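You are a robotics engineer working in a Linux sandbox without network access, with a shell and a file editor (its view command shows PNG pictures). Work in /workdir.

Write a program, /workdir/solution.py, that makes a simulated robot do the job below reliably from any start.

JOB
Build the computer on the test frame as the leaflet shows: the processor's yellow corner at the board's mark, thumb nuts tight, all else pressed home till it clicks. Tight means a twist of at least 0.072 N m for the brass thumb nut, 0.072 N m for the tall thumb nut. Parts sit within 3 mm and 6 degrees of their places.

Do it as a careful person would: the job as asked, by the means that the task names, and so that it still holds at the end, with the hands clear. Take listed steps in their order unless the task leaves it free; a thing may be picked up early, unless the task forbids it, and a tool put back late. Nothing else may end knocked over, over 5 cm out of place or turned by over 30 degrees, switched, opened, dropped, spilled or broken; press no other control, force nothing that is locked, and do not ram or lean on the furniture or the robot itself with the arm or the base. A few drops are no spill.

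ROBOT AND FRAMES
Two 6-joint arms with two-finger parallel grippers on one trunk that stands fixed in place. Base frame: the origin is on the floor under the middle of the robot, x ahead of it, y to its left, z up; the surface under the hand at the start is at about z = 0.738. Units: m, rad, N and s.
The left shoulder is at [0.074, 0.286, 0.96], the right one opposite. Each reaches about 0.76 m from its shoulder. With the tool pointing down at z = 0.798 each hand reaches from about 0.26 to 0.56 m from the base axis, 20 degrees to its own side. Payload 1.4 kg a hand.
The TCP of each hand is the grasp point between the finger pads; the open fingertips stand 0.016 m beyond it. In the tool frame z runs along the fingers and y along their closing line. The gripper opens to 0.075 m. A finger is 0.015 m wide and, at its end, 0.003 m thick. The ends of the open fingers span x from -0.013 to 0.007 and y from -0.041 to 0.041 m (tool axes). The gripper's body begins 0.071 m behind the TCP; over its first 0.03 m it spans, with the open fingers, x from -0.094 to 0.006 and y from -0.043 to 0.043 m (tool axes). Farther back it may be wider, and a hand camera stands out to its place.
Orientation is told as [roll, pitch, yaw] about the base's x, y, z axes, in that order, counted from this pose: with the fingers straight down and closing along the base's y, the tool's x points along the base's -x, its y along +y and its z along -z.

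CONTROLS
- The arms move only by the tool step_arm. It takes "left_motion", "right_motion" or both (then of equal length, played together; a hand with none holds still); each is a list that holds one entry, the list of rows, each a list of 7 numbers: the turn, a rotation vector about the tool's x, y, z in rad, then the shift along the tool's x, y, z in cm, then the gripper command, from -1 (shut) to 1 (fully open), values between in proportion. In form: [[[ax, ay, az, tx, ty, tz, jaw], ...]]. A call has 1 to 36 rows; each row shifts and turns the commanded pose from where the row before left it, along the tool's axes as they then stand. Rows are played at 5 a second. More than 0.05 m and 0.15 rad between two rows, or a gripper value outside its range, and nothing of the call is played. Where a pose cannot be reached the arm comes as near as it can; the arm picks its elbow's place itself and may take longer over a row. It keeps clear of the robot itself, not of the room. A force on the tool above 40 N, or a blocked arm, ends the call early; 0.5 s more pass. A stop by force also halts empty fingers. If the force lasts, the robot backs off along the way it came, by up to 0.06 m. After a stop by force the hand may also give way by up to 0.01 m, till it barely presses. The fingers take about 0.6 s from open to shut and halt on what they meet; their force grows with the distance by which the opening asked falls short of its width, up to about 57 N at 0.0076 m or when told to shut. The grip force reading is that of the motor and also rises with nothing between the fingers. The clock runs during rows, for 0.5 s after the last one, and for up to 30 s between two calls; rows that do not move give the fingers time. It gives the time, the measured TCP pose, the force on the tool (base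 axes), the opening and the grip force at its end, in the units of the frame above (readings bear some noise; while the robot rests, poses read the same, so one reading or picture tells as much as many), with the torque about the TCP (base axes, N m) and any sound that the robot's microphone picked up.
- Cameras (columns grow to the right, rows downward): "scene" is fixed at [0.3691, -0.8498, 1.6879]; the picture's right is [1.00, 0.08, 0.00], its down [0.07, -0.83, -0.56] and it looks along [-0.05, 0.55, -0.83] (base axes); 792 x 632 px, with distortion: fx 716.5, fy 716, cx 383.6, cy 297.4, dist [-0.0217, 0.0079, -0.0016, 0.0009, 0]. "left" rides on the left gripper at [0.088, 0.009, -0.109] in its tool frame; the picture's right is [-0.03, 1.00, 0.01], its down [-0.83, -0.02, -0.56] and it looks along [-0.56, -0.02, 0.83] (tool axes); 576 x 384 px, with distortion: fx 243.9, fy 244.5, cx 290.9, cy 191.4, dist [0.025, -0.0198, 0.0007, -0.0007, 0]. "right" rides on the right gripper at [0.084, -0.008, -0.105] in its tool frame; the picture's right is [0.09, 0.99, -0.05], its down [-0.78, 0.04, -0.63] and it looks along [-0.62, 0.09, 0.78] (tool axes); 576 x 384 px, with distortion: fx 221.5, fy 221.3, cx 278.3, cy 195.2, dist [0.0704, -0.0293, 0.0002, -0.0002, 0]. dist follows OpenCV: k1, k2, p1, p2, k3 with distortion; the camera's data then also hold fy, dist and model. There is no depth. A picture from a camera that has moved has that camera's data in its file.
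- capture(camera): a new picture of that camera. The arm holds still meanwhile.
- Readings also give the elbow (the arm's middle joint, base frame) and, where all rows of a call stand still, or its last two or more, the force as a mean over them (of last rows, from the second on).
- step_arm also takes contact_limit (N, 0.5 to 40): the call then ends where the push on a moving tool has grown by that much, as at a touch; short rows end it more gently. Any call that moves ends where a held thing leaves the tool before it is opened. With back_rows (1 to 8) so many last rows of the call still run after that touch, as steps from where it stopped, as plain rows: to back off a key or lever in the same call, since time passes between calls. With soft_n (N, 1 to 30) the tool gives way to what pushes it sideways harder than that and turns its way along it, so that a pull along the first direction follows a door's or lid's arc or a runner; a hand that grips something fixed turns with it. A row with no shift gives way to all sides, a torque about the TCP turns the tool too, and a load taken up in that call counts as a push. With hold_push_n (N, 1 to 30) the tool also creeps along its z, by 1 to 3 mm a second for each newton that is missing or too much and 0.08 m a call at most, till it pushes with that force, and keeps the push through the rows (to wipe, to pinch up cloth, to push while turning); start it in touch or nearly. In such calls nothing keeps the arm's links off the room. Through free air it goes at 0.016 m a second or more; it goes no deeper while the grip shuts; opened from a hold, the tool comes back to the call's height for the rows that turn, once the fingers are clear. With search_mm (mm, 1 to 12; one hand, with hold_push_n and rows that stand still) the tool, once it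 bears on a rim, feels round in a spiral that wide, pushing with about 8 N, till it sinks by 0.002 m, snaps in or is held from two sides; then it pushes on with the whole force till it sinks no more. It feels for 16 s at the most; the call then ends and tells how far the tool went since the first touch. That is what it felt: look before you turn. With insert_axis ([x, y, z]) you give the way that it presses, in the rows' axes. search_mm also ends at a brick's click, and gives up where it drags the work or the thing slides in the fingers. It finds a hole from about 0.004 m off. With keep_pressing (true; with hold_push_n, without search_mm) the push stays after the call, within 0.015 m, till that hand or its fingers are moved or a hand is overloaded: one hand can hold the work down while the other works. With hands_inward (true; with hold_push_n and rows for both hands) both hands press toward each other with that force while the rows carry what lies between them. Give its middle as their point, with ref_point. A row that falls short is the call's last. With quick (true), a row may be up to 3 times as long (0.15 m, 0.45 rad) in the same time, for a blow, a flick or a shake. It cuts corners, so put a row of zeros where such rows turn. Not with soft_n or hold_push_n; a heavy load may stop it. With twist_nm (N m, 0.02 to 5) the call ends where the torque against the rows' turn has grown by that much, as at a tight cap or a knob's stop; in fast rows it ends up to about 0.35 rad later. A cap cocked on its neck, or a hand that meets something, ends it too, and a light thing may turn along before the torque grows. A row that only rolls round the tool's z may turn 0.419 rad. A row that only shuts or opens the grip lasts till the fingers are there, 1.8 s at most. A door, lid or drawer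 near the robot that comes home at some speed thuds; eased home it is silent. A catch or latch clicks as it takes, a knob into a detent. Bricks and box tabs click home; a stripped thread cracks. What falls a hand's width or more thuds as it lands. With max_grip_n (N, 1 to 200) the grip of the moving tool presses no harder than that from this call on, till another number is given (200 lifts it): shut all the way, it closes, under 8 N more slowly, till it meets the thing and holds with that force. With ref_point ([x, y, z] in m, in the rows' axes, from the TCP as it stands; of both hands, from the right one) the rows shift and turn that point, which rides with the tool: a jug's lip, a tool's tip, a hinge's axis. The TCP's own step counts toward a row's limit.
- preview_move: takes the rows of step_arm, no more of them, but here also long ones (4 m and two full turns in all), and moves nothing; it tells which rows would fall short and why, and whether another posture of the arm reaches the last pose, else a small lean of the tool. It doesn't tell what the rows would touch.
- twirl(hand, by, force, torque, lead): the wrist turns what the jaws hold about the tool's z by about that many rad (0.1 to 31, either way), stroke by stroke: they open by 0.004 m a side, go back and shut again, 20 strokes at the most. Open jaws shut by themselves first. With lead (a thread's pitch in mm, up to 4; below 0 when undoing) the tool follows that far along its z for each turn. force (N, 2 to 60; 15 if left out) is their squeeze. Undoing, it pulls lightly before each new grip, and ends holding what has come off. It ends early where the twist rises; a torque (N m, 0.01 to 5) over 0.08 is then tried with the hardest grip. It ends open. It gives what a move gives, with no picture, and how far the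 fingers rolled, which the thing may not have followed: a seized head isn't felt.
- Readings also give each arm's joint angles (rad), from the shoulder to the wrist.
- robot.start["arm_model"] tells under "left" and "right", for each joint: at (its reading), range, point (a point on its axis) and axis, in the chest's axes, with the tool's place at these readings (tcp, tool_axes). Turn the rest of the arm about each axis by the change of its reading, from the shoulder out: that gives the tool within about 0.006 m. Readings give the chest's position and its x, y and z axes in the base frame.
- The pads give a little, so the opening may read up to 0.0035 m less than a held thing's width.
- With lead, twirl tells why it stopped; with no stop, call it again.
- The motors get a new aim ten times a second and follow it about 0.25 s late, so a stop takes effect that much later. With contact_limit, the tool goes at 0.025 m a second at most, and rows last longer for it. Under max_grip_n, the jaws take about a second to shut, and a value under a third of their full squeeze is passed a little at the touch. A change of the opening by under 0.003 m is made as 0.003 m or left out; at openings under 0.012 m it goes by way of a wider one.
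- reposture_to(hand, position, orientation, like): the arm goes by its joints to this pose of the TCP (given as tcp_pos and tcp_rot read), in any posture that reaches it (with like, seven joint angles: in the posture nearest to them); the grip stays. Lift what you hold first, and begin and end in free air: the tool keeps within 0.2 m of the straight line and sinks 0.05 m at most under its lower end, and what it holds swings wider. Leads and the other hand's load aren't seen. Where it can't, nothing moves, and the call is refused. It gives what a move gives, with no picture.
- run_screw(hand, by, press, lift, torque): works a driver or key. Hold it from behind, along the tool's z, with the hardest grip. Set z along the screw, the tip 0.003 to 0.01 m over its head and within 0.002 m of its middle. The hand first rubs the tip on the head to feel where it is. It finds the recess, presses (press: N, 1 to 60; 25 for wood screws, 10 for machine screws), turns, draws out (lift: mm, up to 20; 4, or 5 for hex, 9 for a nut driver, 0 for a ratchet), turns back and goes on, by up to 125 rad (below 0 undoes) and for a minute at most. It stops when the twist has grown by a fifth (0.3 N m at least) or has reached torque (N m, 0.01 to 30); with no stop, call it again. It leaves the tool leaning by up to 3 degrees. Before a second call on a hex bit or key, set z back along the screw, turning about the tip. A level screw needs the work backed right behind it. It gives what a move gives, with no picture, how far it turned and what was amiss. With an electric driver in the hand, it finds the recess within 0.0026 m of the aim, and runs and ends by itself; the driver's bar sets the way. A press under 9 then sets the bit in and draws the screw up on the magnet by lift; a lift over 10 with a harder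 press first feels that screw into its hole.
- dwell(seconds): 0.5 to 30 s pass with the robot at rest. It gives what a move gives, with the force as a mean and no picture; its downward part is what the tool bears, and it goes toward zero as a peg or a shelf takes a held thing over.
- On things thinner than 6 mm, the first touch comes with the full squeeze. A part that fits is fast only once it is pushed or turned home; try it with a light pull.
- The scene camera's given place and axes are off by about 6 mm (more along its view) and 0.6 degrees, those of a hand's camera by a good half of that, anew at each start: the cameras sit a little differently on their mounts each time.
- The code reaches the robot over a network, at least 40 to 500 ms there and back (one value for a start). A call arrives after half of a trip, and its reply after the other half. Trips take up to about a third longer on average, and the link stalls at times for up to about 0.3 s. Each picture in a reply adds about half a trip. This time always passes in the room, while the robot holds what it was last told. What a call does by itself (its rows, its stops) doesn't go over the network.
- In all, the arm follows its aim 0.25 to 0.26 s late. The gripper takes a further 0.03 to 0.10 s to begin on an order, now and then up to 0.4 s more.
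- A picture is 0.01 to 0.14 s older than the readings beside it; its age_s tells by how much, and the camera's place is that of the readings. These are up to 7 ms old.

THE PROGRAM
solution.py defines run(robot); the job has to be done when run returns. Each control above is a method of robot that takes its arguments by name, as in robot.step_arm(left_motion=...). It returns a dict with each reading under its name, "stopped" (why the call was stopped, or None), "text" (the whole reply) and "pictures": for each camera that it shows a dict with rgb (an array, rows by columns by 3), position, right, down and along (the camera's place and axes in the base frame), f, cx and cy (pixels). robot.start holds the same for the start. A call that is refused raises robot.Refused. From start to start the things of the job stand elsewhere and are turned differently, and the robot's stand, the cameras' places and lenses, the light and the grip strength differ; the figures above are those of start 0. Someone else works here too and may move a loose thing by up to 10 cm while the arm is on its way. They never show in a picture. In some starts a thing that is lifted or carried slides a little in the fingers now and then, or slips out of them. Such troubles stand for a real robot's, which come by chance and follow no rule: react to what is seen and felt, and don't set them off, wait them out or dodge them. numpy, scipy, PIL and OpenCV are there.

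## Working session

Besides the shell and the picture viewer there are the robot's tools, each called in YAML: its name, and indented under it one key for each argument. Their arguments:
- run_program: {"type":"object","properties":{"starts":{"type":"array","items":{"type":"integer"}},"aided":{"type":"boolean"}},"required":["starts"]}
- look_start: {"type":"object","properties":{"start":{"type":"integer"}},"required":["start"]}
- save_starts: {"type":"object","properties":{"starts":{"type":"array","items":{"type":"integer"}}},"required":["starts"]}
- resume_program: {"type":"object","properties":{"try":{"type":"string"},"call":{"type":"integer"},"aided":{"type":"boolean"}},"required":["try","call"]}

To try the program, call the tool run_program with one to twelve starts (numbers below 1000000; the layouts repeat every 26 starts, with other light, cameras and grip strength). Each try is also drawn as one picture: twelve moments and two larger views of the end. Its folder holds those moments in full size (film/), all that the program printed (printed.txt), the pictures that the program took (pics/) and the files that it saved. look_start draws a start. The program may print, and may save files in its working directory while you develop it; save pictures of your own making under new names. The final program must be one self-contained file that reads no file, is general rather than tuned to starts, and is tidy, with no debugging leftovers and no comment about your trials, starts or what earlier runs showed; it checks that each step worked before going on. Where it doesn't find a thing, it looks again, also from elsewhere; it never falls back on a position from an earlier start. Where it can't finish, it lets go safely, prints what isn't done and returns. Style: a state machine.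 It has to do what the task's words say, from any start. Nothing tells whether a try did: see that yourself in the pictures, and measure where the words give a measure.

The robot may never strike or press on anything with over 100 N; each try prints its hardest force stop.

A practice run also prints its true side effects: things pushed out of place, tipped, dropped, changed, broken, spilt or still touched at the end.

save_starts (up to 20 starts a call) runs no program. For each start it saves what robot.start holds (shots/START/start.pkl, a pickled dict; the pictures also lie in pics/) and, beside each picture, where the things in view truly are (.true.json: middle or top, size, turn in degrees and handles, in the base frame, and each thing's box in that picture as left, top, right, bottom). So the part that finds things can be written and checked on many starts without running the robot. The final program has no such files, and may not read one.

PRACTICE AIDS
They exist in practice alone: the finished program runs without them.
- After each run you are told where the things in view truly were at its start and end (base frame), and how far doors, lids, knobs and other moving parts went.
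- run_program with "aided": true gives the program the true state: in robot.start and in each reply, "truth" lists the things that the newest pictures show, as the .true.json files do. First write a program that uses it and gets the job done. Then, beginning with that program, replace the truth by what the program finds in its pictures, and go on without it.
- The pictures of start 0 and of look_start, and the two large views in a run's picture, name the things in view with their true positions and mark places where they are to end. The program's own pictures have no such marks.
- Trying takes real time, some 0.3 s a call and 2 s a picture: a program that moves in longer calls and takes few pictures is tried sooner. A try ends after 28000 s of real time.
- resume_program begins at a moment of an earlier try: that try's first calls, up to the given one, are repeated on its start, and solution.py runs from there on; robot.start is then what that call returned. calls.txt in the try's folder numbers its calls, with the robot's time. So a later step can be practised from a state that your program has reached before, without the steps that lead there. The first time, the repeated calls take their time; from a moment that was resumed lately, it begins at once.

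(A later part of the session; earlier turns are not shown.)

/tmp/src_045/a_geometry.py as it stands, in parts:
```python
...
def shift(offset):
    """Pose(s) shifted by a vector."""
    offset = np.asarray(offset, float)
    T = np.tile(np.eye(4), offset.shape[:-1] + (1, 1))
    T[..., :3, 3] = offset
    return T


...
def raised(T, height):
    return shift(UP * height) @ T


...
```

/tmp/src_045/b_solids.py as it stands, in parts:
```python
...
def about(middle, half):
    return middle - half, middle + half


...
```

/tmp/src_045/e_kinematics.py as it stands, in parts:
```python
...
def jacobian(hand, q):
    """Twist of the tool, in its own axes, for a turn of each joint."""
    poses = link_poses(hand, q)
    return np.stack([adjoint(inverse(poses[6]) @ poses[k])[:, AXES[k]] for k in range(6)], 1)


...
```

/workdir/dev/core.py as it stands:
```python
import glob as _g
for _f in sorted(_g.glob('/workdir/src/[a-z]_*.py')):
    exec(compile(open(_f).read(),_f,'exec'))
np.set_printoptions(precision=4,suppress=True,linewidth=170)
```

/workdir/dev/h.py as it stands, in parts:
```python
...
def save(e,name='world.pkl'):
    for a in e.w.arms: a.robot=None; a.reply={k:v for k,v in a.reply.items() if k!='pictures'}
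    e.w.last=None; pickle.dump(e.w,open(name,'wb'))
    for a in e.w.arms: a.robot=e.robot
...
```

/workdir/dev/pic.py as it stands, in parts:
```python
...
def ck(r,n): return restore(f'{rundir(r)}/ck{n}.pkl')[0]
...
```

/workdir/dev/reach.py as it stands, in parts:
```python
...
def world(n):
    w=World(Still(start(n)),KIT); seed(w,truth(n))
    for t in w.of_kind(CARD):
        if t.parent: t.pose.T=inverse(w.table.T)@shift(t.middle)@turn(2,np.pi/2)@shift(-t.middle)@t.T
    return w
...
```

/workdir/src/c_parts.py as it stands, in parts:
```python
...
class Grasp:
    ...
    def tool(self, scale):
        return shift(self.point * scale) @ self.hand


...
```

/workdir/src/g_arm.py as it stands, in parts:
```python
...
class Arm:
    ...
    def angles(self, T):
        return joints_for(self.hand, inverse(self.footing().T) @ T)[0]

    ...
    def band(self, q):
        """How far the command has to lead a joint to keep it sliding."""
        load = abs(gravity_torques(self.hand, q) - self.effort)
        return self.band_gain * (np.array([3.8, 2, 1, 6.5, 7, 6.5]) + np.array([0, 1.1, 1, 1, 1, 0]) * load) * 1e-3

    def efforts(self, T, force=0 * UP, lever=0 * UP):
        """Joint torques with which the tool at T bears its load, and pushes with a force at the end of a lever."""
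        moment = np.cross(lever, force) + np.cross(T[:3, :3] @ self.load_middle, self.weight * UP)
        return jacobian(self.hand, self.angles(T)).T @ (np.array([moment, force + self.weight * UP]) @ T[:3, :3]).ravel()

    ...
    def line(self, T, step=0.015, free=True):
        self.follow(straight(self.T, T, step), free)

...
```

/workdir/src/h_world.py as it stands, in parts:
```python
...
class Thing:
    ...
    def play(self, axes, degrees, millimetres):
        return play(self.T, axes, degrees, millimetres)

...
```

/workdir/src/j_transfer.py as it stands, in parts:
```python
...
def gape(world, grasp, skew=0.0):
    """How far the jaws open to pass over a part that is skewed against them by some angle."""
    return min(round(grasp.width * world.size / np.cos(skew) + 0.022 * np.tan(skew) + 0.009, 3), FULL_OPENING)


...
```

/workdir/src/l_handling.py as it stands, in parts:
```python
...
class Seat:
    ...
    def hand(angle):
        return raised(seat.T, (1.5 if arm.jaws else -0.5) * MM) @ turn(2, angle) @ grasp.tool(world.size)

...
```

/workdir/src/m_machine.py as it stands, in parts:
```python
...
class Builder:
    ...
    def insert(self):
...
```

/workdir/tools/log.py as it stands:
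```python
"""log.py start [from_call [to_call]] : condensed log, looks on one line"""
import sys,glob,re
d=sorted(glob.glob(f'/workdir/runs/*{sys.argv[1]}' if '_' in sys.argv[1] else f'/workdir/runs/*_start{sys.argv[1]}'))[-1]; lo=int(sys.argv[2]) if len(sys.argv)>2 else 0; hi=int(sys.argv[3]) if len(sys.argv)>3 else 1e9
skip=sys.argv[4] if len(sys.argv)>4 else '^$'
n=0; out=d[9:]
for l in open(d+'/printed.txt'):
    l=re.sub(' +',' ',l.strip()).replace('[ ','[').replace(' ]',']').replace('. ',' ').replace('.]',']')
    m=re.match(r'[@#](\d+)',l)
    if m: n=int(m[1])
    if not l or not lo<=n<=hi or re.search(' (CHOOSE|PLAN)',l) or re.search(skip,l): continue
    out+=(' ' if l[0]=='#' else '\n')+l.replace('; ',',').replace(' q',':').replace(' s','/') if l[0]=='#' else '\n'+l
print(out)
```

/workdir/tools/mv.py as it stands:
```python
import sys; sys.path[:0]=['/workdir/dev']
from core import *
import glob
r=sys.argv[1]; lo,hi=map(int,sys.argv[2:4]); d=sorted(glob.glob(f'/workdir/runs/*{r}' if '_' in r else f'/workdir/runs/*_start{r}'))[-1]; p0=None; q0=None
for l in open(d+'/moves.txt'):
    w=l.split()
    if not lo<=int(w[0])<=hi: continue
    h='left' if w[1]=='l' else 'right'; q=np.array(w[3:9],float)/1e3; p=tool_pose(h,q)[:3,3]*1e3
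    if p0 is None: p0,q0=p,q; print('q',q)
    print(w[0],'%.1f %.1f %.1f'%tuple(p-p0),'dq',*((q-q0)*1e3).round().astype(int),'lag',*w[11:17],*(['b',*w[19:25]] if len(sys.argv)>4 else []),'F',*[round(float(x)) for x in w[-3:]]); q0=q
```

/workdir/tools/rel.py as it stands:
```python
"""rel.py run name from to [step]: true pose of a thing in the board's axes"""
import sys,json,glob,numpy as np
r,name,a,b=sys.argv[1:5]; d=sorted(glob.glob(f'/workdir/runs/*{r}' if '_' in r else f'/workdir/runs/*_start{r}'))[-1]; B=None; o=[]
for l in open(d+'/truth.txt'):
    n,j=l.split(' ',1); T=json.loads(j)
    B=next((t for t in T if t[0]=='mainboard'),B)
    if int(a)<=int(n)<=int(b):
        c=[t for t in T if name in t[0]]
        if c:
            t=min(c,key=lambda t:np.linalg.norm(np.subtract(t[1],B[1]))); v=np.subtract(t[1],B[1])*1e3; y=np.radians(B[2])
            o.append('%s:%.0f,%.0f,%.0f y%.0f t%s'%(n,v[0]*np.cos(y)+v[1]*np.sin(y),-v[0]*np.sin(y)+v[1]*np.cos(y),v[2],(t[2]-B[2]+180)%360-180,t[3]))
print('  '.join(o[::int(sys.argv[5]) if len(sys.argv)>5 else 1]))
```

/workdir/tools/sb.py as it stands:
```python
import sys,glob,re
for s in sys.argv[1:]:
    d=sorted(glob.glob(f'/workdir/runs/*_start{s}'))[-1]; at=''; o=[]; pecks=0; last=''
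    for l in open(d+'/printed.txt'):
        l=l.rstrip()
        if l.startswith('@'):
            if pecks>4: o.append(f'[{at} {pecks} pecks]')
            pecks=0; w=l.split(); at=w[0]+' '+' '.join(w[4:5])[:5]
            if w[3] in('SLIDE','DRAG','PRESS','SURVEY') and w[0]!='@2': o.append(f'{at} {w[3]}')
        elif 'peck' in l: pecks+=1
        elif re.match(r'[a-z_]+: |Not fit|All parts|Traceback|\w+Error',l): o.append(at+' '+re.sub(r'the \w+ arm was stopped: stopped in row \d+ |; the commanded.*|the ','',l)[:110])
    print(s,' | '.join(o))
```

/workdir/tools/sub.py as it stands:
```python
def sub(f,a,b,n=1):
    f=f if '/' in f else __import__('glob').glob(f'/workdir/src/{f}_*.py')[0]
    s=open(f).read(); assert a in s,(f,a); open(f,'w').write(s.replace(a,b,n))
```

```bash
cd /workdir && cat src/d_vision.py
```

```text
# ---------------------------------------------------------------------------------------------
# Pictures, and fitting a shape's edges to them
# ---------------------------------------------------------------------------------------------

def colour_features(rgb):
    r, g, b = np.moveaxis(np.log(np.maximum(rgb, 0) + np.float32(8)), -1, 0)
    return np.stack([np.log(np.maximum(rgb, 0).mean(-1) + np.float32(8)), r - g, b - g], -1)


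class View:
    """An undistorted picture. Poses handed to its methods are in the camera's axes.

    tint is the camera's colour cast; wood is the table's colour as seen so far, if it has been."""

    def __init__(self, picture, tint, wood):
        self.focal = np.array([picture["f"], picture["fy"]])
        self.centre = np.array([picture["cx"], picture["cy"]])
        self.size = np.array(picture["rgb"].shape[1::-1])
        lens = np.array([[self.focal[0], 0, self.centre[0]], [0, self.focal[1], self.centre[1]], [0, 0, 1]])
        u, v = cv2.initUndistortRectifyMap(lens, np.array(picture["dist"]), None, lens,
                                           tuple(map(int, self.size)), cv2.CV_32FC1)
        self.rgb = cv2.remap(np.float32(picture["rgb"] / tint), u, v, cv2.INTER_CUBIC, borderMode=cv2.BORDER_REPLICATE)
        self.valid = np.pad(((u > 3) & (v > 4) & (u < self.size[0] - 4) & (v < self.size[1] - 4))[3:-3, 3:-3], 3)
        self.features = colour_features(cv2.GaussianBlur(self.rgb, (0, 0), 0.6))
        some = self.features[10:260:3, ::3].reshape(-1, 3)
        if wood is None:
            warmth = some[:, 1] - some[:, 2]
            wood = np.median(some[warmth > 0.6 * np.percentile(warmth, 90)], 0)
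        wooden = some[(abs(some - wood)[:, 1:] < (0.07, 0.09)).all(1)]
        self.wood = np.median(wooden, 0) if len(wooden) > 1500 else wood
        self.palette = np.array(list(PALETTE.values()), np.float32)
        self.palette[:, 0] += self.wood[0]
        self.palette[0, :3] = self.wood

    def project(self, points):
        return points[..., :2] / np.maximum(points[..., 2:], 1e-3) * self.focal + self.centre

    def rays(self, pixels):
        flat = (pixels - self.centre) / self.focal
        return np.concatenate([flat, np.ones_like(flat[..., :1])], -1)

    def cells(self, pixels):
        """Row and column indices of pixels, kept within the picture."""
        whole = np.clip(pixels + 0.5, 0, self.size - 1).astype(int)
        return whole[..., 1], whole[..., 0]

    def sample(self, pixels):
        return cv2.remap(self.rgb, pixels.astype(np.float32), None, cv2.INTER_LINEAR,
                         borderMode=cv2.BORDER_REPLICATE)

    def odds(self, features, material):
        """Likelihood of colours under a material, against a colour that may be anything."""
        entry = self.palette[material]
        distance = sum(np.square((features[..., k] - entry[..., k]) / entry[..., k + 3]) for k in range(3))
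        return 0.12 / entry[..., 3:].prod(-1) / np.square(np.square(1 + distance / 5))

    def likeness(self, features, material):
        return np.log(self.odds(features, material))

    def wooden(self, features):
        return (abs(features - self.wood + (0.1, 0, 0.02)) < (0.6, 0.08, 0.09)).all(-1)

    def uncovered(self, bodies):
        """Mask of the pixels at which none of these (shape, pose) bodies shows."""
        mask = np.uint8(self.valid)
        for shape, T in bodies:
            for block in shape.blocks:
                corners = apply(T, np.array(list(itertools.product(*block.T))))
                if corners[:, 2].max() > 0.01:
                    corners[:, 2] = np.maximum(corners[:, 2], 0.01)
                    cv2.fillConvexPoly(mask, cv2.convexHull(np.int32(self.project(corners).round())), 0)
        return mask

    def cast(self, bodies, pixels):
        """For each pixel: which of the (shape, pose) bodies shows there (-1: none), its face and material."""
        rays = self.rays(pixels.reshape(-1, 2))
        nearest, body = np.zeros(len(rays)), np.full(len(rays), -1)
        face, material = np.zeros(len(rays), int), np.zeros(len(rays), int)
        directions = unit(rays)
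        for number, (shape, T) in enumerate(bodies):
            middle = T[:3, :3] @ shape.middle + T[:3, 3]
            near = np.flatnonzero(middle @ middle - np.square(directions @ middle) < shape.radius ** 2)
            if len(near):
                nearness, met = shape.cast(inverse(T)[:3, 3], rays[near] @ T[:3, :3])
                nearer = nearness > nearest[near]
                k = near[nearer]
                nearest[k], body[k], face[k] = nearness[nearer], number, met[nearer]
                material[k] = shape.material[met[nearer]]
        return tuple(a.reshape(pixels.shape[:-1]) for a in (body, face, material))


class Outline:
    """Points on the edges of a shape that show in a view, each with the picture's edges near it."""

    def __init__(self, view, shape, T, others, reach, limit=450):
        self.view = view
        self.spread_points(shape, T, limit)
        if len(self.points):
            self.keep_clear_points(shape, T, others)
        if len(self.points):
            self.find_edges(reach)

    def select(self, keep):
        for name in ("points", "pixels", "normals", "edge", "along"):
            setattr(self, name, getattr(self, name)[keep])

    def spread_points(self, shape, T, limit):
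        view = self.view
        front = (shape.normals @ inverse(T)[:3, 3] > shape.offsets)[shape.sides]
        edges = np.flatnonzero((front.any(1) & shape.sharp) | (front[:, 0] != front[:, 1]))
        ends = apply(T, shape.ends[edges])
        ahead = ends[:, :, 2].min(1) > 0.01
        edges, ends = edges[ahead], ends[ahead]
        spans = np.diff(view.project(ends), axis=1)[:, 0]
        lengths = np.minimum(norm(spans), 500)
        total = np.cumsum(lengths)
        self.spacing = max(1.5, lengths.sum() / (2 * limit))
        stations = np.arange(self.spacing / 2, lengths.sum(), self.spacing)
        k = np.minimum(np.searchsorted(total, stations), len(edges) - 1)
        share = 1 - (total[k] - stations) / lengths[k]
        self.along = share * ends[k, 0, 2] / (share * ends[k, 0, 2] + (1 - share) * ends[k, 1, 2])
        self.edge = edges[k]
        a, b = shape.ends[self.edge, 0], shape.ends[self.edge, 1]
        self.points = a + (b - a) * self.along[:, None]
        self.pixels = view.project(apply(T, self.points))
        self.normals = unit(spans[k]) @ np.array([[0, 1.0], [-1.0, 0]])
        self.select(view.valid[view.cells(self.pixels)])

    def keep_clear_points(self, shape, T, others):
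        """Drop points that are hidden, lie on a seam or the fan's ragged blades, or have another edge right beside them."""
        probes = self.pixels[:, None] + np.array([-1.9, -0.15, 0.15, 1.9])[:, None] * self.normals[:, None]
        body, face, material = self.view.cast([(shape, T), *others], probes)
        face = np.where(body == 0, face, 0)
        own = (body == 0) & (shape.owner[face] == shape.owner[shape.sides[self.edge, :1]])
        alike = material[:, 1] == material[:, 2]
        flush = (body[:, 1] == body[:, 2]) & ((shape.normals[face[:, 1]] * shape.normals[face[:, 2]]).sum(1) > 0.8)
        clean = (material[:, 0] == material[:, 1]) & (material[:, 2] == material[:, 3])
        broad = (face[:, 0] == face[:, 1]) & (face[:, 2] == face[:, 3])
        keep = (own[:, 1] | own[:, 2]) & clean & ~(alike & (flush | ~broad)) & (material[:, 1:3] != MATERIAL["blades"]).all(1)
        self.select(keep)
        self.materials = material[keep, 1:3]
        self.outward = own[keep, 1].astype(float) - own[keep, 2]
        self.trust = np.where(alike[keep] | (self.materials == MATERIAL["mirror"]).any(1), 0.25, 1.0)

    def find_edges(self, reach):
        """The few likeliest edges across each point: their offsets (px) and how well they suit."""
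        view = self.view
        offsets = np.arange(-int(reach) - 3, int(reach) + 4)
        line = self.pixels[:, None] + offsets[:, None] * self.normals[:, None]
        beside = (self.normals @ np.array([[0, 1.0], [-1.0, 0]]))[:, None]
        rgb = (view.sample(line - beside) + view.sample(line) + view.sample(line + beside)) / 3
        slope = norm(rgb[:, 2:] - rgb[:, :-2])
        before, here, after = slope[:, :-2], slope[:, 1:-1], slope[:, 2:]
        features = colour_features(rgb)
        one, other = (view.likeness(features, self.materials[:, k, None]) for k in (0, 1))
        leaning = np.clip(one - other, -3, 3)
        suits = 1 / (1 + np.exp(leaning[:, 4:] - leaning[:, :-4]))
        for side in (one[:, :-4], other[:, 4:]):
            suits *= 0.3 + 0.7 / (1 + np.exp(-side - 1))
        contrast = here / (rgb[:, 2:-2].mean(-1) + 25)
        merit = suits * contrast ** 2 / (contrast ** 2 + 0.15 ** 2) * ((here >= before) & (here > after))
        place = offsets[2:-2] + np.clip(0.5 * (after - before) / np.maximum(2 * here - before - after, 1e-6), -1, 1)
        best = np.argsort(-merit, axis=1)[:, :4]
        self.offsets, self.merit = np.take_along_axis(place, best, 1), np.take_along_axis(merit, best, 1)

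    def pull(self, T, blur):
        """How far the picture's edges lie from the points at pose T (px), and how sure each is."""
        moved = ((self.view.project(apply(T, self.points)) - self.pixels) * self.normals).sum(1)
        misses = self.offsets - moved[:, None]
        votes = self.merit * np.exp(-0.5 * np.square(misses / blur))
        total = votes.sum(1)
        return (votes * misses).sum(1) / (total + 1e-9), total / (total + 0.15)

    def motion(self, T):
        """Pixels that each point moves across its edge for a twist of the shape in its own axes."""
        seen = apply(T, self.points)
        across = self.normals * self.view.focal / seen[:, 2:]
        direction = np.c_[across, -(across * seen[:, :2]).sum(1) / seen[:, 2]] @ T[:3, :3]
        return np.c_[np.cross(self.points, direction), direction]

    def weights(self, sure):
        """Points on one edge err together, so a long edge counts for little more than a short one."""
        company = np.minimum(np.bincount(self.edge, sure)[self.edge], 50 / self.spacing)
        return sure * self.trust / (0.3 ** 2 + company * 0.2 ** 2)

    def equations(self, T, blur):
        """Normal equations for a twist of the pose. The outline as a whole may look a little fat or thin."""
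        miss, sure = self.pull(T, blur)
        rows = np.c_[self.motion(T), self.outward]
        weighted = rows.T * self.weights(sure) / max(1.0, blur)
        H, g = weighted @ rows, weighted @ miss
        link = H[:6, 6] / (H[6, 6] + 1 / 0.2 ** 2)
        return H[:6, :6] - np.outer(link, H[6, :6]), g[:6] - link * g[6]

    def agreement(self, T):
        """Share of the outline that the picture bears out."""
        return float(self.pull(T, 0.8)[1] @ self.trust / (self.trust.sum() + 2))


class Fit:
    """Pose of a shape in a view, refined from a guess with a given spread (covariance of its twist)."""

    def __init__(self, view, shape, guess, spread, others=(), reaches=(8, 4, 2)):
        self.pose, self.information, self.quality, self.length = guess, np.zeros((6, 6)), 0.0, 0.0
        self.gradient, self.radius = np.zeros(6), shape.radius
        prior = np.linalg.inv(spread)
        for reach in reaches:
            self.outline = Outline(view, shape, self.pose, others, reach, 450 if reach < 4 else 250)
            if len(self.outline.points) < 6:
                return
            for blur in np.geomspace(0.6 * reach, max(0.2 * reach, 0.6), 5):
                H, g = self.outline.equations(self.pose, blur)
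                step = np.linalg.solve(H + prior, g - prior @ to_twist(inverse(guess) @ self.pose))
                self.pose = self.pose @ from_twist(step)
        self.information, self.gradient = H, g - H @ step
        self.quality = self.outline.agreement(self.pose)
        self.length = self.outline.trust.sum() * self.outline.spacing

    def resize(self, shape):
        """A larger shape looks the same from as much farther away."""
        self.pose, self.radius = pose(self.pose[:3, :3], self.pose[:3, 3] * shape.radius / self.radius), shape.radius


def search(view, shape, guess, doubt, others):
    """The best of as many fits, from scattered guesses, as the doubt about the pose calls for."""
    middle = adjoint(shift(-shape.middle)) @ doubt @ adjoint(shift(-shape.middle)).T
    astray = np.sqrt(np.trace(middle[3:, 3:]) + np.trace(middle[:3, :3]) * shape.radius ** 2 / 3)
    pixels = astray * view.focal[0] / max(norm(apply(guess, shape.middle[None])[0]), 0.05)
    reaches = [reach for reach in (20, 10) if reach < 2.5 * pixels] + [5, 3, 2]
    scatter = np.random.default_rng(0).normal(size=(int(min(pixels, 16)), 6)) @ np.linalg.cholesky(doubt).T
    best = Fit(view, shape, guess, doubt, others, reaches)
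    for twist in scatter[2:]:
        if best.quality > 0.6 or not best.length:
            break
        fit = Fit(view, shape, guess @ from_twist(0.8 * twist), doubt, others, reaches)
        best = max(best, fit, key=lambda f: f.quality)
    return best


# ---------------------------------------------------------------------------------------------
# Spotting a part anywhere on the table by the pattern of its colours
# ---------------------------------------------------------------------------------------------

CELLS, SPAN = 20, 1.25
ELEVATIONS = np.array([24, 31, 40, 50, 62, 78]) * DEG


def square_grid(count):
    line = ((np.arange(count) + 0.5) * 2 / count - 1) * SPAN
    return np.stack(np.meshgrid(line, line), -1).reshape(-1, 2)


def telling_materials(shape):
    return np.setdiff1d(shape.material, [MATERIAL["mirror"]])


def memberships(view, features, materials):
    """For each colour, how likely it is each of these materials rather than the table or something else."""
    odds = [view.odds(features, material) for material in materials]
    total = sum(odds) + view.odds(features, 0) + 1
    return np.stack([one / total for one in odds], -1)


def contrast_weights(labels, counted):
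    """Weights that score 1 where each material shows just at its labels, among the cells that are counted."""
    labels = labels * counted[:, None]
    centred = (labels - labels.sum(0) / max(counted.sum(), 1)) * counted[:, None]
    shares = np.sqrt(labels.sum(0))
    return centred / np.maximum((centred * labels).sum(0), 1) * shares / max(shares.sum(), 1)


@functools.cache
def stencils(kind, rest, elevation, radii):
    """Ways round in which a part may rest ahead of a camera, and the weights that pick each out.

    radii is its distance, in radii of the part."""
    shape, materials = kind.shape, telling_materials(kind.shape)
    ways = yaws(36)[:max(36 // len(kind.turns), 1) if abs(kind.rests[rest][2, 2]) > 0.9 else 36] @ kind.rests[rest]
    sine, cosine = np.sin(elevation), np.cos(elevation)
    axes = np.array([[0, -1, 0], [-sine, 0, -cosine], [cosine, 0, -sine]])
    rays = np.c_[square_grid(2 * CELLS), np.full(4 * CELLS ** 2, radii)] @ axes
    weights = []
    for way in ways[:, :3, :3]:
        nearness, face = shape.cast(shape.middle - radii * shape.radius * axes[2] @ way, rays @ way)
        shown = np.where(nearness > 0, shape.material[face], 0)[:, None] == np.r_[materials, MATERIAL["mirror"]]
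        labels = shown.reshape(CELLS, 2, CELLS, 2, -1).mean((1, 3))
        counted = (cv2.dilate(labels.sum(-1), np.ones((5, 5))) > 0.3) & (labels[..., -1] < 0.5)
        weights.append(contrast_weights(labels[..., :-1].reshape(CELLS ** 2, -1), counted.ravel()).ravel())
    return ways, np.array(weights, np.float32)


def likely_poses(view, camera, kind, size, rests, level, open_pixels, ground):
    """Poses in which a part may be resting at a level, the likeliest first, for a camera at a pose.

    The part has to show at open pixels, with some pixels of ground about it."""
    shape = kind.shape.scaled(size)
    shares = memberships(view, view.features, telling_materials(shape)) * open_pixels[..., None]
    wood = (np.float32(ground) - np.float32(0.25)) * open_pixels
    height = camera[2, 3] - level - np.ptp(shape.corners @ kind.rests[rests[0]][2, :3]) / 2
    found, cover = [], shares.sum(-1)
    for elevation in ELEVATIONS if height > 0.03 else ():
        radii = max(height / np.sin(elevation) / shape.radius, 1.5)
        cell = view.focal[0] * 2 * SPAN / CELLS / radii
        if cell < 0.5:
            continue
        soft = cv2.GaussianBlur(shares, (0, 0), 0.4 * cell).reshape(shares.shape)
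        step, wide = max(int(cell), 2), int(CELLS * cell / 3) + 1
        wider = int(CELLS * cell * (0.8 + 0.025 / shape.radius))
        promising = (cv2.blur(cover, (wide, wide)) > 0.2) & (cv2.blur(wood, (wider, wider)) >= 0)
        rays = unit(view.rays(np.argwhere(promising[::step, ::step])[:, ::-1] * step)) @ camera[:3, :3].T
        slopes = np.arcsin(-rays[:, 2])
        rays = rays[(ELEVATIONS[abs(slopes[:, None] - ELEVATIONS).argmin(1)] == elevation) & (slopes > 21 * DEG)]
        for batch in np.array_split(rays, len(rays) // 1500 + 1) if len(rays) else ():
            right = unit(np.cross(batch, UP))
            axes = (np.stack([right, np.cross(batch, right), batch], 1) @ camera[:3, :3]).astype(np.float32)
            pixels = view.project(np.c_[square_grid(CELLS), np.full(CELLS ** 2, radii)].astype(np.float32) @ axes)
            patches = cv2.remap(soft, pixels.astype(np.float32), None, cv2.INTER_NEAREST).reshape(len(batch), -1)
            for rest in rests:
                ways, weights = stencils(kind, rest, elevation, 1 / max(round(1 / radii, 1), 0.1))
                scores = patches @ weights.T
                for k in np.argsort(-scores.max(1))[:60]:
                    way = turn(2, np.arctan2(batch[k, 1], batch[k, 0])) @ ways[scores[k].argmax()]
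                    drop = camera[2, 3] - level + ((shape.corners - shape.middle) @ way[2, :3]).min()
                    middle = camera[:3, 3] - batch[k] * drop / batch[k, 2]
                    found.append((scores[k].max(), middle, way, rest))
    chosen = {rest: [] for rest in rests}
    for score, middle, way, rest in sorted(found, key=lambda entry: -entry[0]):
        if score > 0.2 and all(norm((middle - other) @ way[:3, :3] / (shape.high - shape.low + 0.02)) > 0.4 for other in chosen[rest]):
            chosen[rest].append(middle)
            yield shift(middle) @ way @ shift(-shape.middle)


def pixels_around(view, shape, T):
    """A square of pixels that covers a shape and its surroundings."""
    corners = np.clip(view.project(apply(T, shape.corners)), 0, view.size)
    middle, half = (corners.max(0) + corners.min(0)) / 2, np.ptp(corners, axis=0) / 2 + 1
    return (middle + square_grid(48) * half).reshape(48, 48, 2)


def colour_match(view, shape, T, others):
    """How clearly (0 to 1) the colours of a shape stand out at a pose."""
    pixels, materials = pixels_around(view, shape, T), telling_materials(shape)
    body, _, material = view.cast([(shape, T), *others], pixels)
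    counted = cv2.dilate(np.uint8(body == 0), np.ones((9, 9))) * view.valid[view.cells(pixels)] * (material != MATERIAL["mirror"])
    labels = (material[..., None] == materials) & (body == 0)[..., None]
    weights = contrast_weights(labels.reshape(48 * 48, -1), counted.ravel())
    return float(weights.ravel() @ memberships(view, view.features[view.cells(pixels)], materials).ravel())


def lookalike_evidence(view, shape, poses, others):
    """Log likelihoods of poses with much the same outline, from the pixels at which they differ."""
    pixels = pixels_around(view, shape, poses[0])
    materials = np.array([view.cast([(shape, T), *others], pixels)[2] for T in poses])
    differing = (materials != materials[0]).any(0) & view.valid[view.cells(pixels)]
    likeness = np.clip(view.likeness(view.features[view.cells(pixels[differing])], materials[:, differing]), -2, 2)
    return likeness.sum(1) * min(np.prod(pixels[1, 1] - pixels[0, 0]), 1)
```

```bash
cd /workdir && cat tools/sub.py && cat > /tmp/p.py <<'EOF'
import sys; sys.path.insert(0,'tools')
from sub import sub
sub('l','''        return raised(thing.T, -1.2 * MM * (thing.kind is PROCESSOR)) @ leg.turned @ leg.grasp.tool(world.size) @ leg.misfit
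''','''        return raised(thing.T, -plunge) @ leg.turned @ leg.grasp.tool(world.size) @ leg.misfit
''')
sub('l','''    arm, planned, least = leg.arm, aim(), gape(''','''    plunge = min(0.5 + 0.5 * sum(thing.failures.values()), 1.5) * MM * (thing.kind is PROCESSOR)
    arm, planned, least = leg.arm, aim(), gape(''')
sub('l','''thing.play(shift(thing.middle), 1.5, (1, 1, 1 if support is world.table else 3)))''','''thing.play(shift(thing.middle), *((1.5, 1) if support is world.table else (2.5, (1, 1, 3)))))''')
sub('c','''    solids = [box(6.35, 16.6, (0, 4.8), "black"), box(11, 30, (4.8, 6.5), "green"), box(11, 28, (6.5, 8.3), "copper")]
    return solids + [box(about(5 * k, 1), 28, (8.3, 14.5), "copper") for k in range(-2, 3)]
''','''    solids = [box(6.35, 16.6, (0, 5), "black"), box(11, 30, (5, 6.6), "green"), box(11, 28, (6.6, 8.6), "copper")]
    solids += [box((11 * a, 11.02 * a), 28, (6.6, 15), "mirror") for a in (-1, 1)]
    return solids + [box(about(5 * k, 1), 28, (8.6, 15), "copper") for k in range(-2, 3)]
''')
EOF
python3 /tmp/p.py; python3 tools/sb.py 325 324 321 2>&1 | head -60; ls runs | tail -8
```

```text
def sub(f,a,b,n=1):
    f=f if '/' in f else __import__('glob').glob(f'/workdir/src/{f}_*.py')[0]
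    s=open(f).read(); assert a in s,(f,a); open(f,'w').write(s.replace(a,b,n))
325 @109 proce insert: processor does not go into its seat | [@109 proce 28 pecks] | [@209 proce 5 pecks] | @444 fan PRESS | @542 slott SLIDE | @612 memor PRESS | @723 netwo All parts are fitted.
324 [@118 mainb 5 pecks] | @341 slott SLIDE | @437 memor insert: memory module does not go into its seat | [@437 memor 28 pecks] | @640 memor insert: memory module does not go into its seat | [@640 memor 28 pecks] | [@888 memor 12 pecks] | @982 memor PRESS | @1154 slott SLIDE | @1174 slott All parts are fitted.
321 @193 heat check: heat sink does not sit on its seat | @232 heat check: heat sink does not sit on its seat | @271 heat check: heat sink does not sit on its seat | @309 heat check: heat sink does not sit on its seat | @322 heat take: heat sink does not sit in fingers as it should | @361 heat check: heat sink does not sit on its seat | @399 heat check: heat sink does not sit on its seat
055_start319
055_start320
056_start313
056_start319
056_start321
056_start322
056_start324
056_start325
```

```bash
cd /workdir && python3 tools/log.py 325 85 135 | cut -c1-170 | head -70; python3 tools/rel.py 056_start325 processor 100 215 6 | cut -c1-150
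```

```text
runs/056_start325 #86 l test:70/9,mainb:68/0 #91 l test:62/23,mainb:66/105
peck 0.0 0.0 [-4.5 0.6 4.7 0.8 -0.5 0.5]
@94 t212 real303 CHECK mainboard #95 l test:74/3,mainb:66/1
sits [-3.8 1 5.6 0.2 -0.5 0.6]
@95 t212 real305 TAKE processor 2.6 L0[0,0,1]= #98 l netwo:73/3,heat:66/6,proce:72/1 #100 l proce:78/1 #104 l proce:74/2 #107 l proce:74/1 #109 l proce:72/0
held [0.2 0.6 -1.4] c538
@109 t236 real318 INSERT processor #111 l mainb:68/9,test:80/3,proce:67/4 #113 l mainb:68/6,test:81/2,proce:62/4 #116 l mainb:68/5,test:81/3,proce:67/3
peck 0.0 0.0 [3.7 5 3.3 0.6 1 2.1] #119 l mainb:69/8,test:82/9,proce:68/2
peck -0.0 0.0 [-16.8 10.6 -0.8 -0 -4.5 2.1]
witness 4.4 #124 r mainb:70/2,test:64/4,proce:48/1 #125 l mainb:68/13,test:81/1,proce:71/3
peck 0.0 -0.0 [12.1 9.2 1.2 -0.1 5.6 2.3] #128 r mainb:71/0,test:63/3,proce - #129 l mainb:68/9,test:82/3,proce:68/4
peck 0.0 0.0 [4.4 12.2 -0.7 -0.2 0.9 2] #132 l mainb:68/3,test:81/2,proce:68/2
peck -0.0 -0.0 [-10.9 10.3 3.2 -0.1 -3 2.1] #135 l mainb:67/10,test:82/4,proce:69/1
peck 0.0 -0.0 [5.1 10.2 -4.3 0 2.2 2.2]
100:283,-105,-28 y12 t0  116:-5,12,-6 y1 t1  132:-5,9,-6 y1 t1  150:-6,9,-6 y1 t1  168:-4,10,-7 y0 t1  186:-6,9,-6 y0 t0  208:-144,-465,187 y173 t2
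```

```bash
cd /workdir && python3 tools/log.py 325 135 235 | grep -E "^peck|held|sits" | sed 's/#.*//' | cut -c1-170 | head -70; python3 tools/mv.py 056_start325 116 135 | cut -c1-200
```

```text
peck 0.0 -0.0 [5.1 10.2 -4.3 0 2.2 2.2] 
peck -0.1 0.4 [-10.4 12.1 1.1 -0.1 -3.5 1.9] 
peck -0.3 -0.6 [-2.6 6.7 -1.2 0.9 -0 2.1] 
peck 0.7 0.3 [-5.5 14.3 5.4 -0.7 0.1 2.1] 
peck -0.8 0.3 [2.9 7.6 -2.4 0.9 0.7 2] 
peck 0.0 -0.0 [-8.1 16.3 3.2 -0.7 -1.7 2.1] 
peck 0.3 1.1 [7.8 19.4 1.1 -1.5 2.6 2.3] 
peck -1.0 -0.6 [-10.1 2.1 -2.3 2.2 -3.2 2] 
peck 1.2 -0.3 [2.6 14.2 2.6 -0.6 2.8 2.2] 
peck -0.8 1.1 [-7.1 18.5 -4.2 -0.6 -1.7 2.1] 
peck -0.0 -0.0 [0.5 15.4 1.8 0 1.1 2.1] 
peck 1.1 1.0 [-5.8 -4.4 -7.1 1.5 -0.9 1.8] 
peck -1.6 0.1 [1.9 9.9 3.8 -1.2 -0.3 2.1] 
peck 1.2 -1.1 [-2 3 -4 0.2 1.2 2] 
peck -0.1 1.7 [2.9 16.1 2.9 -2.3 0.3 2.1] 
peck -0.0 -0.0 [-3.1 0.3 -0.3 0.8 0 2] 
peck 1.8 0.2 [4.5 10.4 -0.2 -1.3 2 2.3] 
peck -1.5 1.1 [-2.8 9.8 1 -0.9 -1.9 2.1] 
peck 0.4 -1.9 [-0.4 -2 -3.6 1.1 0.9 2] 
peck 1.0 1.7 [0 11.6 3.1 -1.2 0.4 2] 
peck -0.0 -0.0 [1 9.7 -1.1 -0.7 0.2 2.1] 
peck 1.9 -0.9 [2.6 2 0.2 0.6 1.7 2.2] 
peck -0.8 1.9 [-2.5 14.4 0.6 -1.3 -2 2.1]
peck 0.0 0.0 [13.8 -0 -1.4 -0.4 3.3 2.4] 
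peck -0.0 0.0 [-5.7 -2.3 0.8 0.2 -4 2.1]
peck 0.0 -0.0 [-4.5 -3.3 -1.2 0.1 -1.4 2] 
peck 0.0 0.0 [5.2 -2.1 1.4 -0.2 2.3 2.3] 
peck -0.0 -0.0 [0.1 -3.3 -4.4 -0 -0.6 2]
sits [-5 -60.3 4.7 0.5 0 -0.3]
q [-0.381  1.105 -0.672 -0.41   0.016 -1.682]
117 0.0 0.0 0.0 dq 0 0 0 0 0 0 lag -3 27 8 -18 -8 4 F 2 -2 4
118 -0.6 -1.4 -0.5 dq -3 0 2 -2 0 1 lag 2 39 14 -17 -20 1 F 1 0 5
120 8.0 -5.4 0.0 dq -1 17 -35 -10 0 4 lag 1 23 16 5 -7 -2 F 4 -2 4
121 7.4 -5.3 -0.4 dq 1 0 1 1 -4 -1 lag -1 33 25 2 -16 0 F -2 0 6
122 -361.2 -638.1 196.9 dq -607 -1158 964 194 -10 1617 lag -5 -2 2 5 -10 -6 F -1 1 0
123 -135.0 -122.4 82.8 dq 1723 413 435 -1950 14 -222 lag 5 4 11 -5 4 -9 F 0 -3 3
126 4.3 -2.6 0.1 dq -1115 729 -1369 1748 1 -1398 lag -1 24 13 1 -9 2 F -1 0 4
127 3.8 -3.7 -0.2 dq -2 -2 5 -4 -1 0 lag 1 37 18 2 -19 2 F 8 -3 7
130 0.5 -1.6 -0.2 dq 1 1 -2 17 1 5 lag 0 22 15 -16 -9 -3 F -1 0 3
131 0.4 -1.6 -0.6 dq 1 0 1 -1 -3 -1 lag -1 34 24 -17 -18 -1 F 0 0 4
133 5.0 -2.9 0.0 dq 1 6 -14 -6 0 -9 lag -1 22 16 -5 -8 7 F -9 4 2
134 5.3 -3.4 -0.3 dq 0 -1 3 -5 -2 1 lag 0 36 21 2 -18 4 F 8 -4 6
```

```bash
cd /workdir && cat dev/replay.py && cat dev/run.py && cat dev/core.py dev/pic.py && cat tools/mv.py
```

```text
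"""replay(run, ckrun, first, last): yields (builder, arm, view, call) for each picture of a run"""
import sys; sys.path[:0]=['/workdir/dev']
from pic import *
def replay(r,ckr,n0,n1):
    b=ck(ckr,n0); w=b.world; d=rundir(r)
    for o in w.things+w.arms+b.seats+[b]:
        for k,v in DEFAULTS.items(): o.__dict__.setdefault(k,v)
    mv={int(l.split()[0]):l.split() for l in open(d+'/moves.txt')}
    for l in open(d+'/calls.txt'):
        n=int(l.split()[0])
        if not n0<n<=n1: continue
        if 'capture' in l:
            p=pic(r,n); arm=w.arms[p['hand']=='right']; arm.capture=lambda:p; yield b,arm,real_look(w,arm),n
        elif n in mv:
            m=mv[n]; arm=w.arms[m[1]=='r']; h=arm.hand; q=np.array(m[3:9],float)/1e3; T=tool_pose(h,q)@DOWN
            arm.take({'text':'',h+'_opening':float(m[m.index('op')+1])*MM,h+'_joint angles':np.insert(q*JOINT_SIGNS[h]+JOINT_ZEROS,2,0),h+'_tcp_pos':T[:3,3],h+'_tcp_rot':Rotation.from_matrix(T[:3,:3]).as_euler('xyz')})
def tw(A,B): x=to_twist(inverse(A)@B); return '(%.1f %.1f %.1f|%.1f %.1f %.1f)'%(*x[:3]/DEG,*x[3:]/MM)
"""runs the state machine with logs, overlays and checkpoints"""
import sys; sys.path[:0]=['/workdir/dev','/workdir/tools']
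from h import *
import glob,json
class Proxy:
    def __init__(s,r,n=0): s.r=r; s.n=n; s.start=r.start; s.Refused=r.Refused; s.clock=r.start['clock']; s.truth=[]; s.peak=0
    def __getattr__(s,k):
        def f(**kw):
            s.n+=1; rep=getattr(s.r,k)(**kw); s.clock=rep.get('clock',s.clock)
            if k=='capture': s.truth=rep.get('truth',[]); print(s.n,json.dumps([[t['name'],t['centre'],t.get('yaw'),t.get('tilt')] for t in s.truth]),file=open('truth.txt','a'))
            else:
                x=[l[:200] for l in rep['text'].split('\n') if l and not l.startswith(('left_','right_','clock','chest','left joints','right joints','stops so far'))]
                if x: print('   !!',s.n,x)
            return rep
        return f
def trace(*a): print('  ',*[x.round(1) if isinstance(x,np.ndarray) else '%.1f'%x if isinstance(x,float) else x for x in a],flush=True)
core.trace=trace; P=None
real_look,real_track=World.look,World.track
def look(w,arm):
    v=real_look(w,arm); v.n=P.n; return v
def track(w,v,t,*a,**k):
    r=real_track(w,v,t,*a,**k)
    v.log=getattr(v,'log',[])+[f'{t.kind.name[:5]}'+(' -' if r is None else f'{"" if r else " NO"} q{w.last[0].quality*100:.0f} s{w.last[1]:.0f}')]; w.view=v; return r
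real_inspect=core.inspect
def logged(w,arm,things):
    v=w.view; print(f'     #{v.n}',arm.hand[0],'; '.join(v.log),flush=True)
    cv2.imwrite(f'o{v.n:03d}.jpg',draw(w,v,[t for t in things if t.found]))
def inspect(w,arm,*things):
    r=real_inspect(w,arm,*things); logged(w,arm,things); return r
core.logged=logged
World.look,World.track,core.inspect=look,track,inspect
real_take=Arm.take
def take_(a,rep):
    real_take(a,rep)
    if hasattr(a,'command') and P: c=joints_for(a.hand,a.command)[0]; i=lambda v:' '.join('%d'%x for x in (v*1e3).round()); print(P.n,a.hand[0],'q',i(a.q),'| lag',i(c-a.q),'| bias',i(a.bias),'| op %.1f F'%(a.opening*1e3),*rep[a.hand+'_force'],file=open('moves.txt','a'))
Arm.take=take_
class Pk(pickle.Pickler):
    def persistent_id(s,o):
        if isinstance(o,Kind): return ('k',o.name)
        if isinstance(o,Grasp): return next(('g',k.name,(k.grasps+k.presses).index(o)) for k in KIT if o in k.grasps+k.presses)
        if isinstance(o,Proxy): return ('r',)
        if isinstance(o,(View,Fit)): return ('n',)
class Un(pickle.Unpickler):
    def persistent_load(s,p):
        if p[0]=='r': return P
        if p[0]=='n': return None
        k=next(k for k in KIT if k.name==p[1]); return k if p[0]=='k' else (k.grasps+k.presses)[p[2]]
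DEFAULTS=dict(wobble=.5,calls=0,synced=-99,balked=[],seated=False,hint=None,stopped=False,home=None,wound=0,weight=0.,load_middle=np.zeros(3))
def restore(path):
    b,s=Un(open(path,'rb')).load()
    for a in b.world.arms:
        if hasattr(a,'wood'): a.woods=[a.wood]*10
    return b,s
def drive(robot,hook=None,verbose=True):
    global P
    P=Proxy(robot); t0=time.time()
    if type(robot).__name__=='Mock' and hasattr(robot,'ck_'):
        b,state=restore(robot.ck_); robot.w=b.world
        for a in b.world.arms: robot.T[a.hand]=a.command
        for o in b.world.things+b.world.arms+b.seats+[b]:
            for k,v in DEFAULTS.items(): o.__dict__.setdefault(k,v)
    elif robot.start['clock']>1:
        c=robot.start['clock']; q=robot.start['left_joint angles']+robot.start['right_joint angles']; best=None
        for f in glob.glob('/workdir/runs/*/ck.txt'):
            for l in open(f):
                n,ck,*qq=map(float,l.split()); d=abs(np.array(qq)-q).max()*100+abs(ck-c)*.02
                if best is None or d<best[0]: best=d,f.replace('ck.txt',f'ck{int(n)}.pkl'),int(n)
        print('resume',best); b,state=restore(best[1]); P.n=best[2]
        for o in b.world.things+b.world.arms+b.seats+[b]:
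            for k,v in DEFAULTS.items(): o.__dict__.setdefault(k,v)
    else: b,state=Builder(P),State.SURVEY
    try:
        while state is not State.DONE:
            for a in b.world.arms: a.reply={k:v for k,v in a.reply.items() if k!='pictures'}
            if not os.path.exists(f'ck{P.n}.pkl') and (robot.start['clock']<=1 or P.n>best[2]):
                Pk(open(f'ck{P.n}.pkl','wb')).dump((b,state))
                print(P.n,P.clock,*np.concatenate([np.insert(a.q*JOINT_SIGNS[a.hand]+JOINT_ZEROS,2,0) for a in b.world.arms]).round(4),file=open('ck.txt','a'))
            if hook: state=hook(b,state) or state
            if state is State.DONE: break
            print(f'@{P.n} t{P.clock:.0f} real{time.time()-t0:.0f} {state.name}',b.thing.kind.name if b.thing and state is not State.CHOOSE else '',getattr(b.thing,'note','') if state is State.TAKE else '',flush=True)
            was=state; state=b.step(state)
            if was is State.FIND and b.thing.parent: print('   found',(b.thing.middle*1e3).round(),'up',b.thing.T[2,:3].round(1),'w%.2f c%.0f'%(b.thing.weight,b.thing.certainty))
            if was is State.SURVEY: print('   scale %.3f'%b.world.size,'missing',[t.kind.name for t in b.world.things if not t.parent])
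    except Exception: traceback.print_exc(file=sys.stdout)
    print(f'END @{P.n} t{P.clock:.0f} real{time.time()-t0:.0f}','\n'*2500)
def layout_of(robot):
    from truth import truth
    c=lambda T:np.array([t['centre'][:2] for t in T if t['name']=='test frame']).ravel()
    return min(range(26),key=lambda n:abs(c(truth(n))-c(robot.start['truth'])).sum())
def plan_hook(only=None,stop=(),loose=(),limit=7):
    """only: numbers of the seats to do; loose: seats whose nuts are not tightened"""
    def hook(b,state):
        if state is State.SURVEY and only is not None:
            for k,s in enumerate(b.seats[:max(only)]): s.done|=k not in only
        if only is not None and b.seats[max(only)].done and max(only)<15: return State.DONE
        if state is State.TIGHTEN and b.seats.index(b.seat) in loose: b.seat.tight=True; b.seat.wound=12; return State.CHECK
        if state in stop or b.seat.setbacks>=limit and state is not State.RECOVER: return State.DONE
    return hook
import glob as _g
for _f in sorted(_g.glob('/workdir/src/[a-z]_*.py')):
    exec(compile(open(_f).read(),_f,'exec'))
np.set_printoptions(precision=4,suppress=True,linewidth=170)
import sys; sys.path[:0]=['/workdir/dev','/workdir/tools']
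import json,glob
import run as R
from run import *
def rundir(r): return sorted(glob.glob(f'/workdir/runs/*{r}' if '_' in str(r) else f'/workdir/runs/*_start{r}'))[-1]
def pic(r,call):
    d=rundir(r); caps=[int(l.split()[0]) for l in open(d+'/calls.txt') if 'capture' in l]; k=caps.index(call)+1
    fs=sorted((f for f in glob.glob(f'{d}/pics/*.png') if '/000_' not in f),key=lambda f:int(os.path.basename(f).split('_')[0])); f=fs[k-1-(len(caps)-len(fs))]
    p=json.load(open(f[:-4]+'.json')); p['rgb']=cv2.imread(f)[:,:,::-1]; p['hand']=f[:-4].split('_')[-1]; return p
def ck(r,n): return restore(f'{rundir(r)}/ck{n}.pkl')[0]
def opening(r,call,hand):
    o=None
    for l in open(rundir(r)+'/moves.txt'):
        w=l.split()
        if int(w[0])<call and w[1]==hand[0]: o=float(w[w.index('op')+1])*MM
    return o
import sys; sys.path[:0]=['/workdir/dev']
from core import *
import glob
r=sys.argv[1]; lo,hi=map(int,sys.argv[2:4]); d=sorted(glob.glob(f'/workdir/runs/*{r}' if '_' in r else f'/workdir/runs/*_start{r}'))[-1]; p0=None; q0=None
for l in open(d+'/moves.txt'):
    w=l.split()
    if not lo<=int(w[0])<=hi: continue
    h='left' if w[1]=='l' else 'right'; q=np.array(w[3:9],float)/1e3; p=tool_pose(h,q)[:3,3]*1e3
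    if p0 is None: p0,q0=p,q; print('q',q)
    print(w[0],'%.1f %.1f %.1f'%tuple(p-p0),'dq',*((q-q0)*1e3).round().astype(int),'lag',*w[11:17],*(['b',*w[19:25]] if len(sys.argv)>4 else []),'F',*[round(float(x)) for x in w[-3:]]); q0=q
```

```bash
cd /workdir && cat > /tmp/a.py <<'EOF'
import sys; sys.path[:0]=['/workdir/dev']
from pic import *
import re
for d in sorted(glob.glob('runs/05[56]_*')):
    cur=None; out=[]
    for l in open(d+'/printed.txt'):
        if l.startswith('@'):
            if cur and len(cur[2])>=3:
                b=ck(d.split('/')[1],cur[0]); a=b.leg.arm; m=np.array(cur[2])
                print(d[-3:],cur[0],cur[1][:6],len(m),'rms',np.sqrt((m**2).mean(0)).round(1),a.hand[0],'gain',a.band_gain.round(1),'bias',(a.bias*1e3).round())
            w=l.split(); cur=(int(w[0][1:]),' '.join(w[4:]),[]) if w[3]=='INSERT' else None
        elif cur and l.strip().startswith('peck'):
            v=[float(x) for x in re.findall(r'-?\d+\.?\d*',l)]; cur[2].append(v[5:7])
EOF
python3 /tmp/a.py
```

```text
274 206 coolin 6 rms [1.9 2.3] r gain [1.  1.3 1.4 1.2 1.1 0.9] bias [ 1.  1.  1.  7. -0. -1.]
274 268 fan gu 3 rms [1.8 0.3] r gain [1.  1.3 1.5 1.3 1.1 1. ] bias [ 1.  2. -5.  0.  1. -2.]
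274 499 boot s 6 rms [0.2 1. ] l gain [1.4 1.1 1.3 1.1 1.2 1. ] bias [ 1. -0. -3.  1. -1. -2.]
313 81 mainbo 3 rms [1.8 0.7] l gain [1.2 1.1 1.3 1.2 1.  1.2] bias [ 1. -0. -1. -1. -2. -2.]
313 147 proces 5 rms [2.5 0.9] l gain [1.2 1.1 1.3 1.2 1.  1.2] bias [-0. -2. -1.  1.  1.  1.]
313 224 heat s 6 rms [1.3 0.4] l gain [1.2 1.2 1.3 1.1 1.  1.2] bias [ 1. -5. -1. -0. -0.  0.]
313 276 coolin 3 rms [1.4 0.6] r gain [1.2 1.3 1.3 1.2 1.  0.9] bias [ -1.  10.  -3. -15.   1.  -3.]
313 353 fan gu 28 rms [5.3 3.7] r gain [1.1 1.2 1.4 1.2 1.  0.9] bias [-0. -1. -6.  5. -0. -1.]
313 494 fan gu 28 rms [2.3 2.4] r gain [1.1 1.3 1.3 1.5 1.  1. ] bias [  2.   2.  -2. -14. -11.   7.]
314 493 boot s 6 rms [1.  2.6] l gain [1.  1.1 1.3 1.2 1.2 1. ] bias [-0. -4. -0. -2. -0.  0.]
319 266 coolin 3 rms [1.  3.8] r gain [1.2 1.4 1.3 1.  1.4 1.2] bias [ 1. -4.  2. -2. -1.  1.]
319 496 boot s 3 rms [0.2 0.1] l gain [0.7 1.1 1.6 1.2 1.1 1.2] bias [ 2. -1. -7.  3.  2. -1.]
320 566 boot s 3 rms [0.1 0.6] l gain [0.8 1.2 1.4 1.2 1.1 1.2] bias [ 1. -2. -6.  6.  1.  2.]
313 123 proces 3 rms [2.7 0.7] l gain [1.1 1.1 1.3 1.1 1.  1.2] bias [ 0. -9.  6. -4. -2. -2.]
319 358 memory 9 rms [1.1 0.6] l gain [1.  1.1 1.4 1.1 0.9 1.2] bias [ 0. -2. -4.  2. -1.  0.]
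321 116 proces 3 rms [1.1 1.5] r gain [1.  1.2 1.3 1.  1.1 1. ] bias [-2. -3. -1. -1.  0. -0.]
324 118 mainbo 5 rms [1.5 1.1] l gain [1.2 1.1 1.3 1.2 1.1 0.9] bias [ 1.  0.  2.  9. -3. -0.]
324 437 memory 28 rms [2. 2.] r gain [1.  1.3 1.5 1.  1.2 1.3] bias [-2. -2. -8.  9.  9.  3.]
324 640 memory 28 rms [1.6 1.7] l gain [1.2 1.  1.3 1.2 1.2 1.1] bias [ -3.   3. -12.   3.  -1.   3.]
324 888 memory 12 rms [1.5 1.5] r gain [0.9 1.1 1.6 0.9 1.2 1.2] bias [ 1. -3. -2.  1.  1. -1.]
325 109 proces 28 rms [1.  2.2] l gain [1.3 1.1 1.4 1.  1.1 1.2] bias [ 0. -3. -1. -1. -1.  0.]
325 209 proces 5 rms [0.2 2.6] l gain [1.3 1.1 1.4 1.  1.1 1.2] bias [ 2. -4. -3.  4. -1.  0.]
325 340 coolin 3 rms [0.7 0.9] l gain [1.3 1.1 1.6 1.1 1.1 1.2] bias [ 1. -4. -3. -5. -4.  1.]
325 412 fan gu 3 rms [1.2 0.3] l gain [1.3 1.1 1.6 0.9 1.2 1.1] bias [ 1. -1. -1.  1. -0. -0.]
```

```bash
cd /workdir && cat > /tmp/a.py <<'EOF'
import sys; sys.path[:0]=['/workdir/dev']
from pic import *
import re
D=[]
for d in sorted(glob.glob('runs/05[3456]_*')):
    if not os.path.exists(d+'/moves.txt'): continue
    mv={int(l.split()[0]):l.split() for l in open(d+'/moves.txt')}
    rows={int(l.split()[0]):l for l in open(d+'/calls.txt')}
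    st=[(int(l.split()[0][1:]),l.split()[3],' '.join(l.split()[4:])) for l in open(d+'/printed.txt') if l.startswith('@')]
    for (n,s,name),(n1,_,_) in zip(st,st[1:]):
        if s!='INSERT' or not os.path.exists(f'{d}/ck{n}.pkl'): continue
        try: b=ck(d.split('/')[1],n)
        except Exception as e: continue
        a=b.leg.arm; prev=None; k=0
        for c in range(n+1,n1):
            if c not in mv or mv[c][1]!=a.hand[0]: continue
            m=mv[c]; q=np.array(m[3:9],float)/1e3; lag=np.array(m[11:17],float)/1e3; bias=np.array(m[19:25],float)/1e3
            if len(D)==0 and k==0: print(rows[c][:200]); k=1
            if prev is not None and c-1 not in mv and c+1 in mv and abs(q-prev[0]).max()<.08 and prev[1][1]>.02 and lag[1]>.012:
                a.q=q; T=a.T; true=a.angles(T); a.effort=a.efforts(T,-1.5*UP)
                y=np.clip(3*np.linalg.solve(jacobian(a.hand,true),np.r_[0,0,0,-UP@T[:3,:3]]),-1,1)
                tgt=q+lag-bias-a.band(true)*y-a.effort/STIFFNESS
                D.append(np.r_[tgt-prev[0],q-tgt,y/1e3,a.band(true)]*1e3)
            prev=q,lag
D=np.array(D); print(len(D)); np.save('data/pecks.npy',D)
im=np.full((600,1200,3),255,np.uint8)
for i,j in enumerate([0,2,3,4,5]):
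    ox,oy=200+400*(i%3),150+300*(i//3)
    cv2.line(im,(ox-190,oy),(ox+190,oy),(0,0,0)); cv2.line(im,(ox,oy-140),(ox,oy+140),(0,0,0)); cv2.putText(im,f'j{j+1} band {D[:,18+j].mean():.0f}',(ox-190,oy-120),0,.5,(0,0,0))
    for t in (-10,10): cv2.line(im,(ox-190,oy+6*t),(ox+190,oy+6*t),(200,200,200)); cv2.line(im,(ox+6*t,oy-140),(ox+6*t,oy+140),(200,200,200))
    for r in D: cv2.circle(im,(int(ox+6*np.clip(r[j],-31,31)),int(oy-6*np.clip(r[6+j],-23,23))),2,(0,0,255) if r[12+j]>0 else (255,0,0),-1)
cv2.imwrite('v/a.png',im)
EOF
python3 /tmp/a.py
```

```text
86 194.8 s step_arm

120 244.3 s step_arm

406
```

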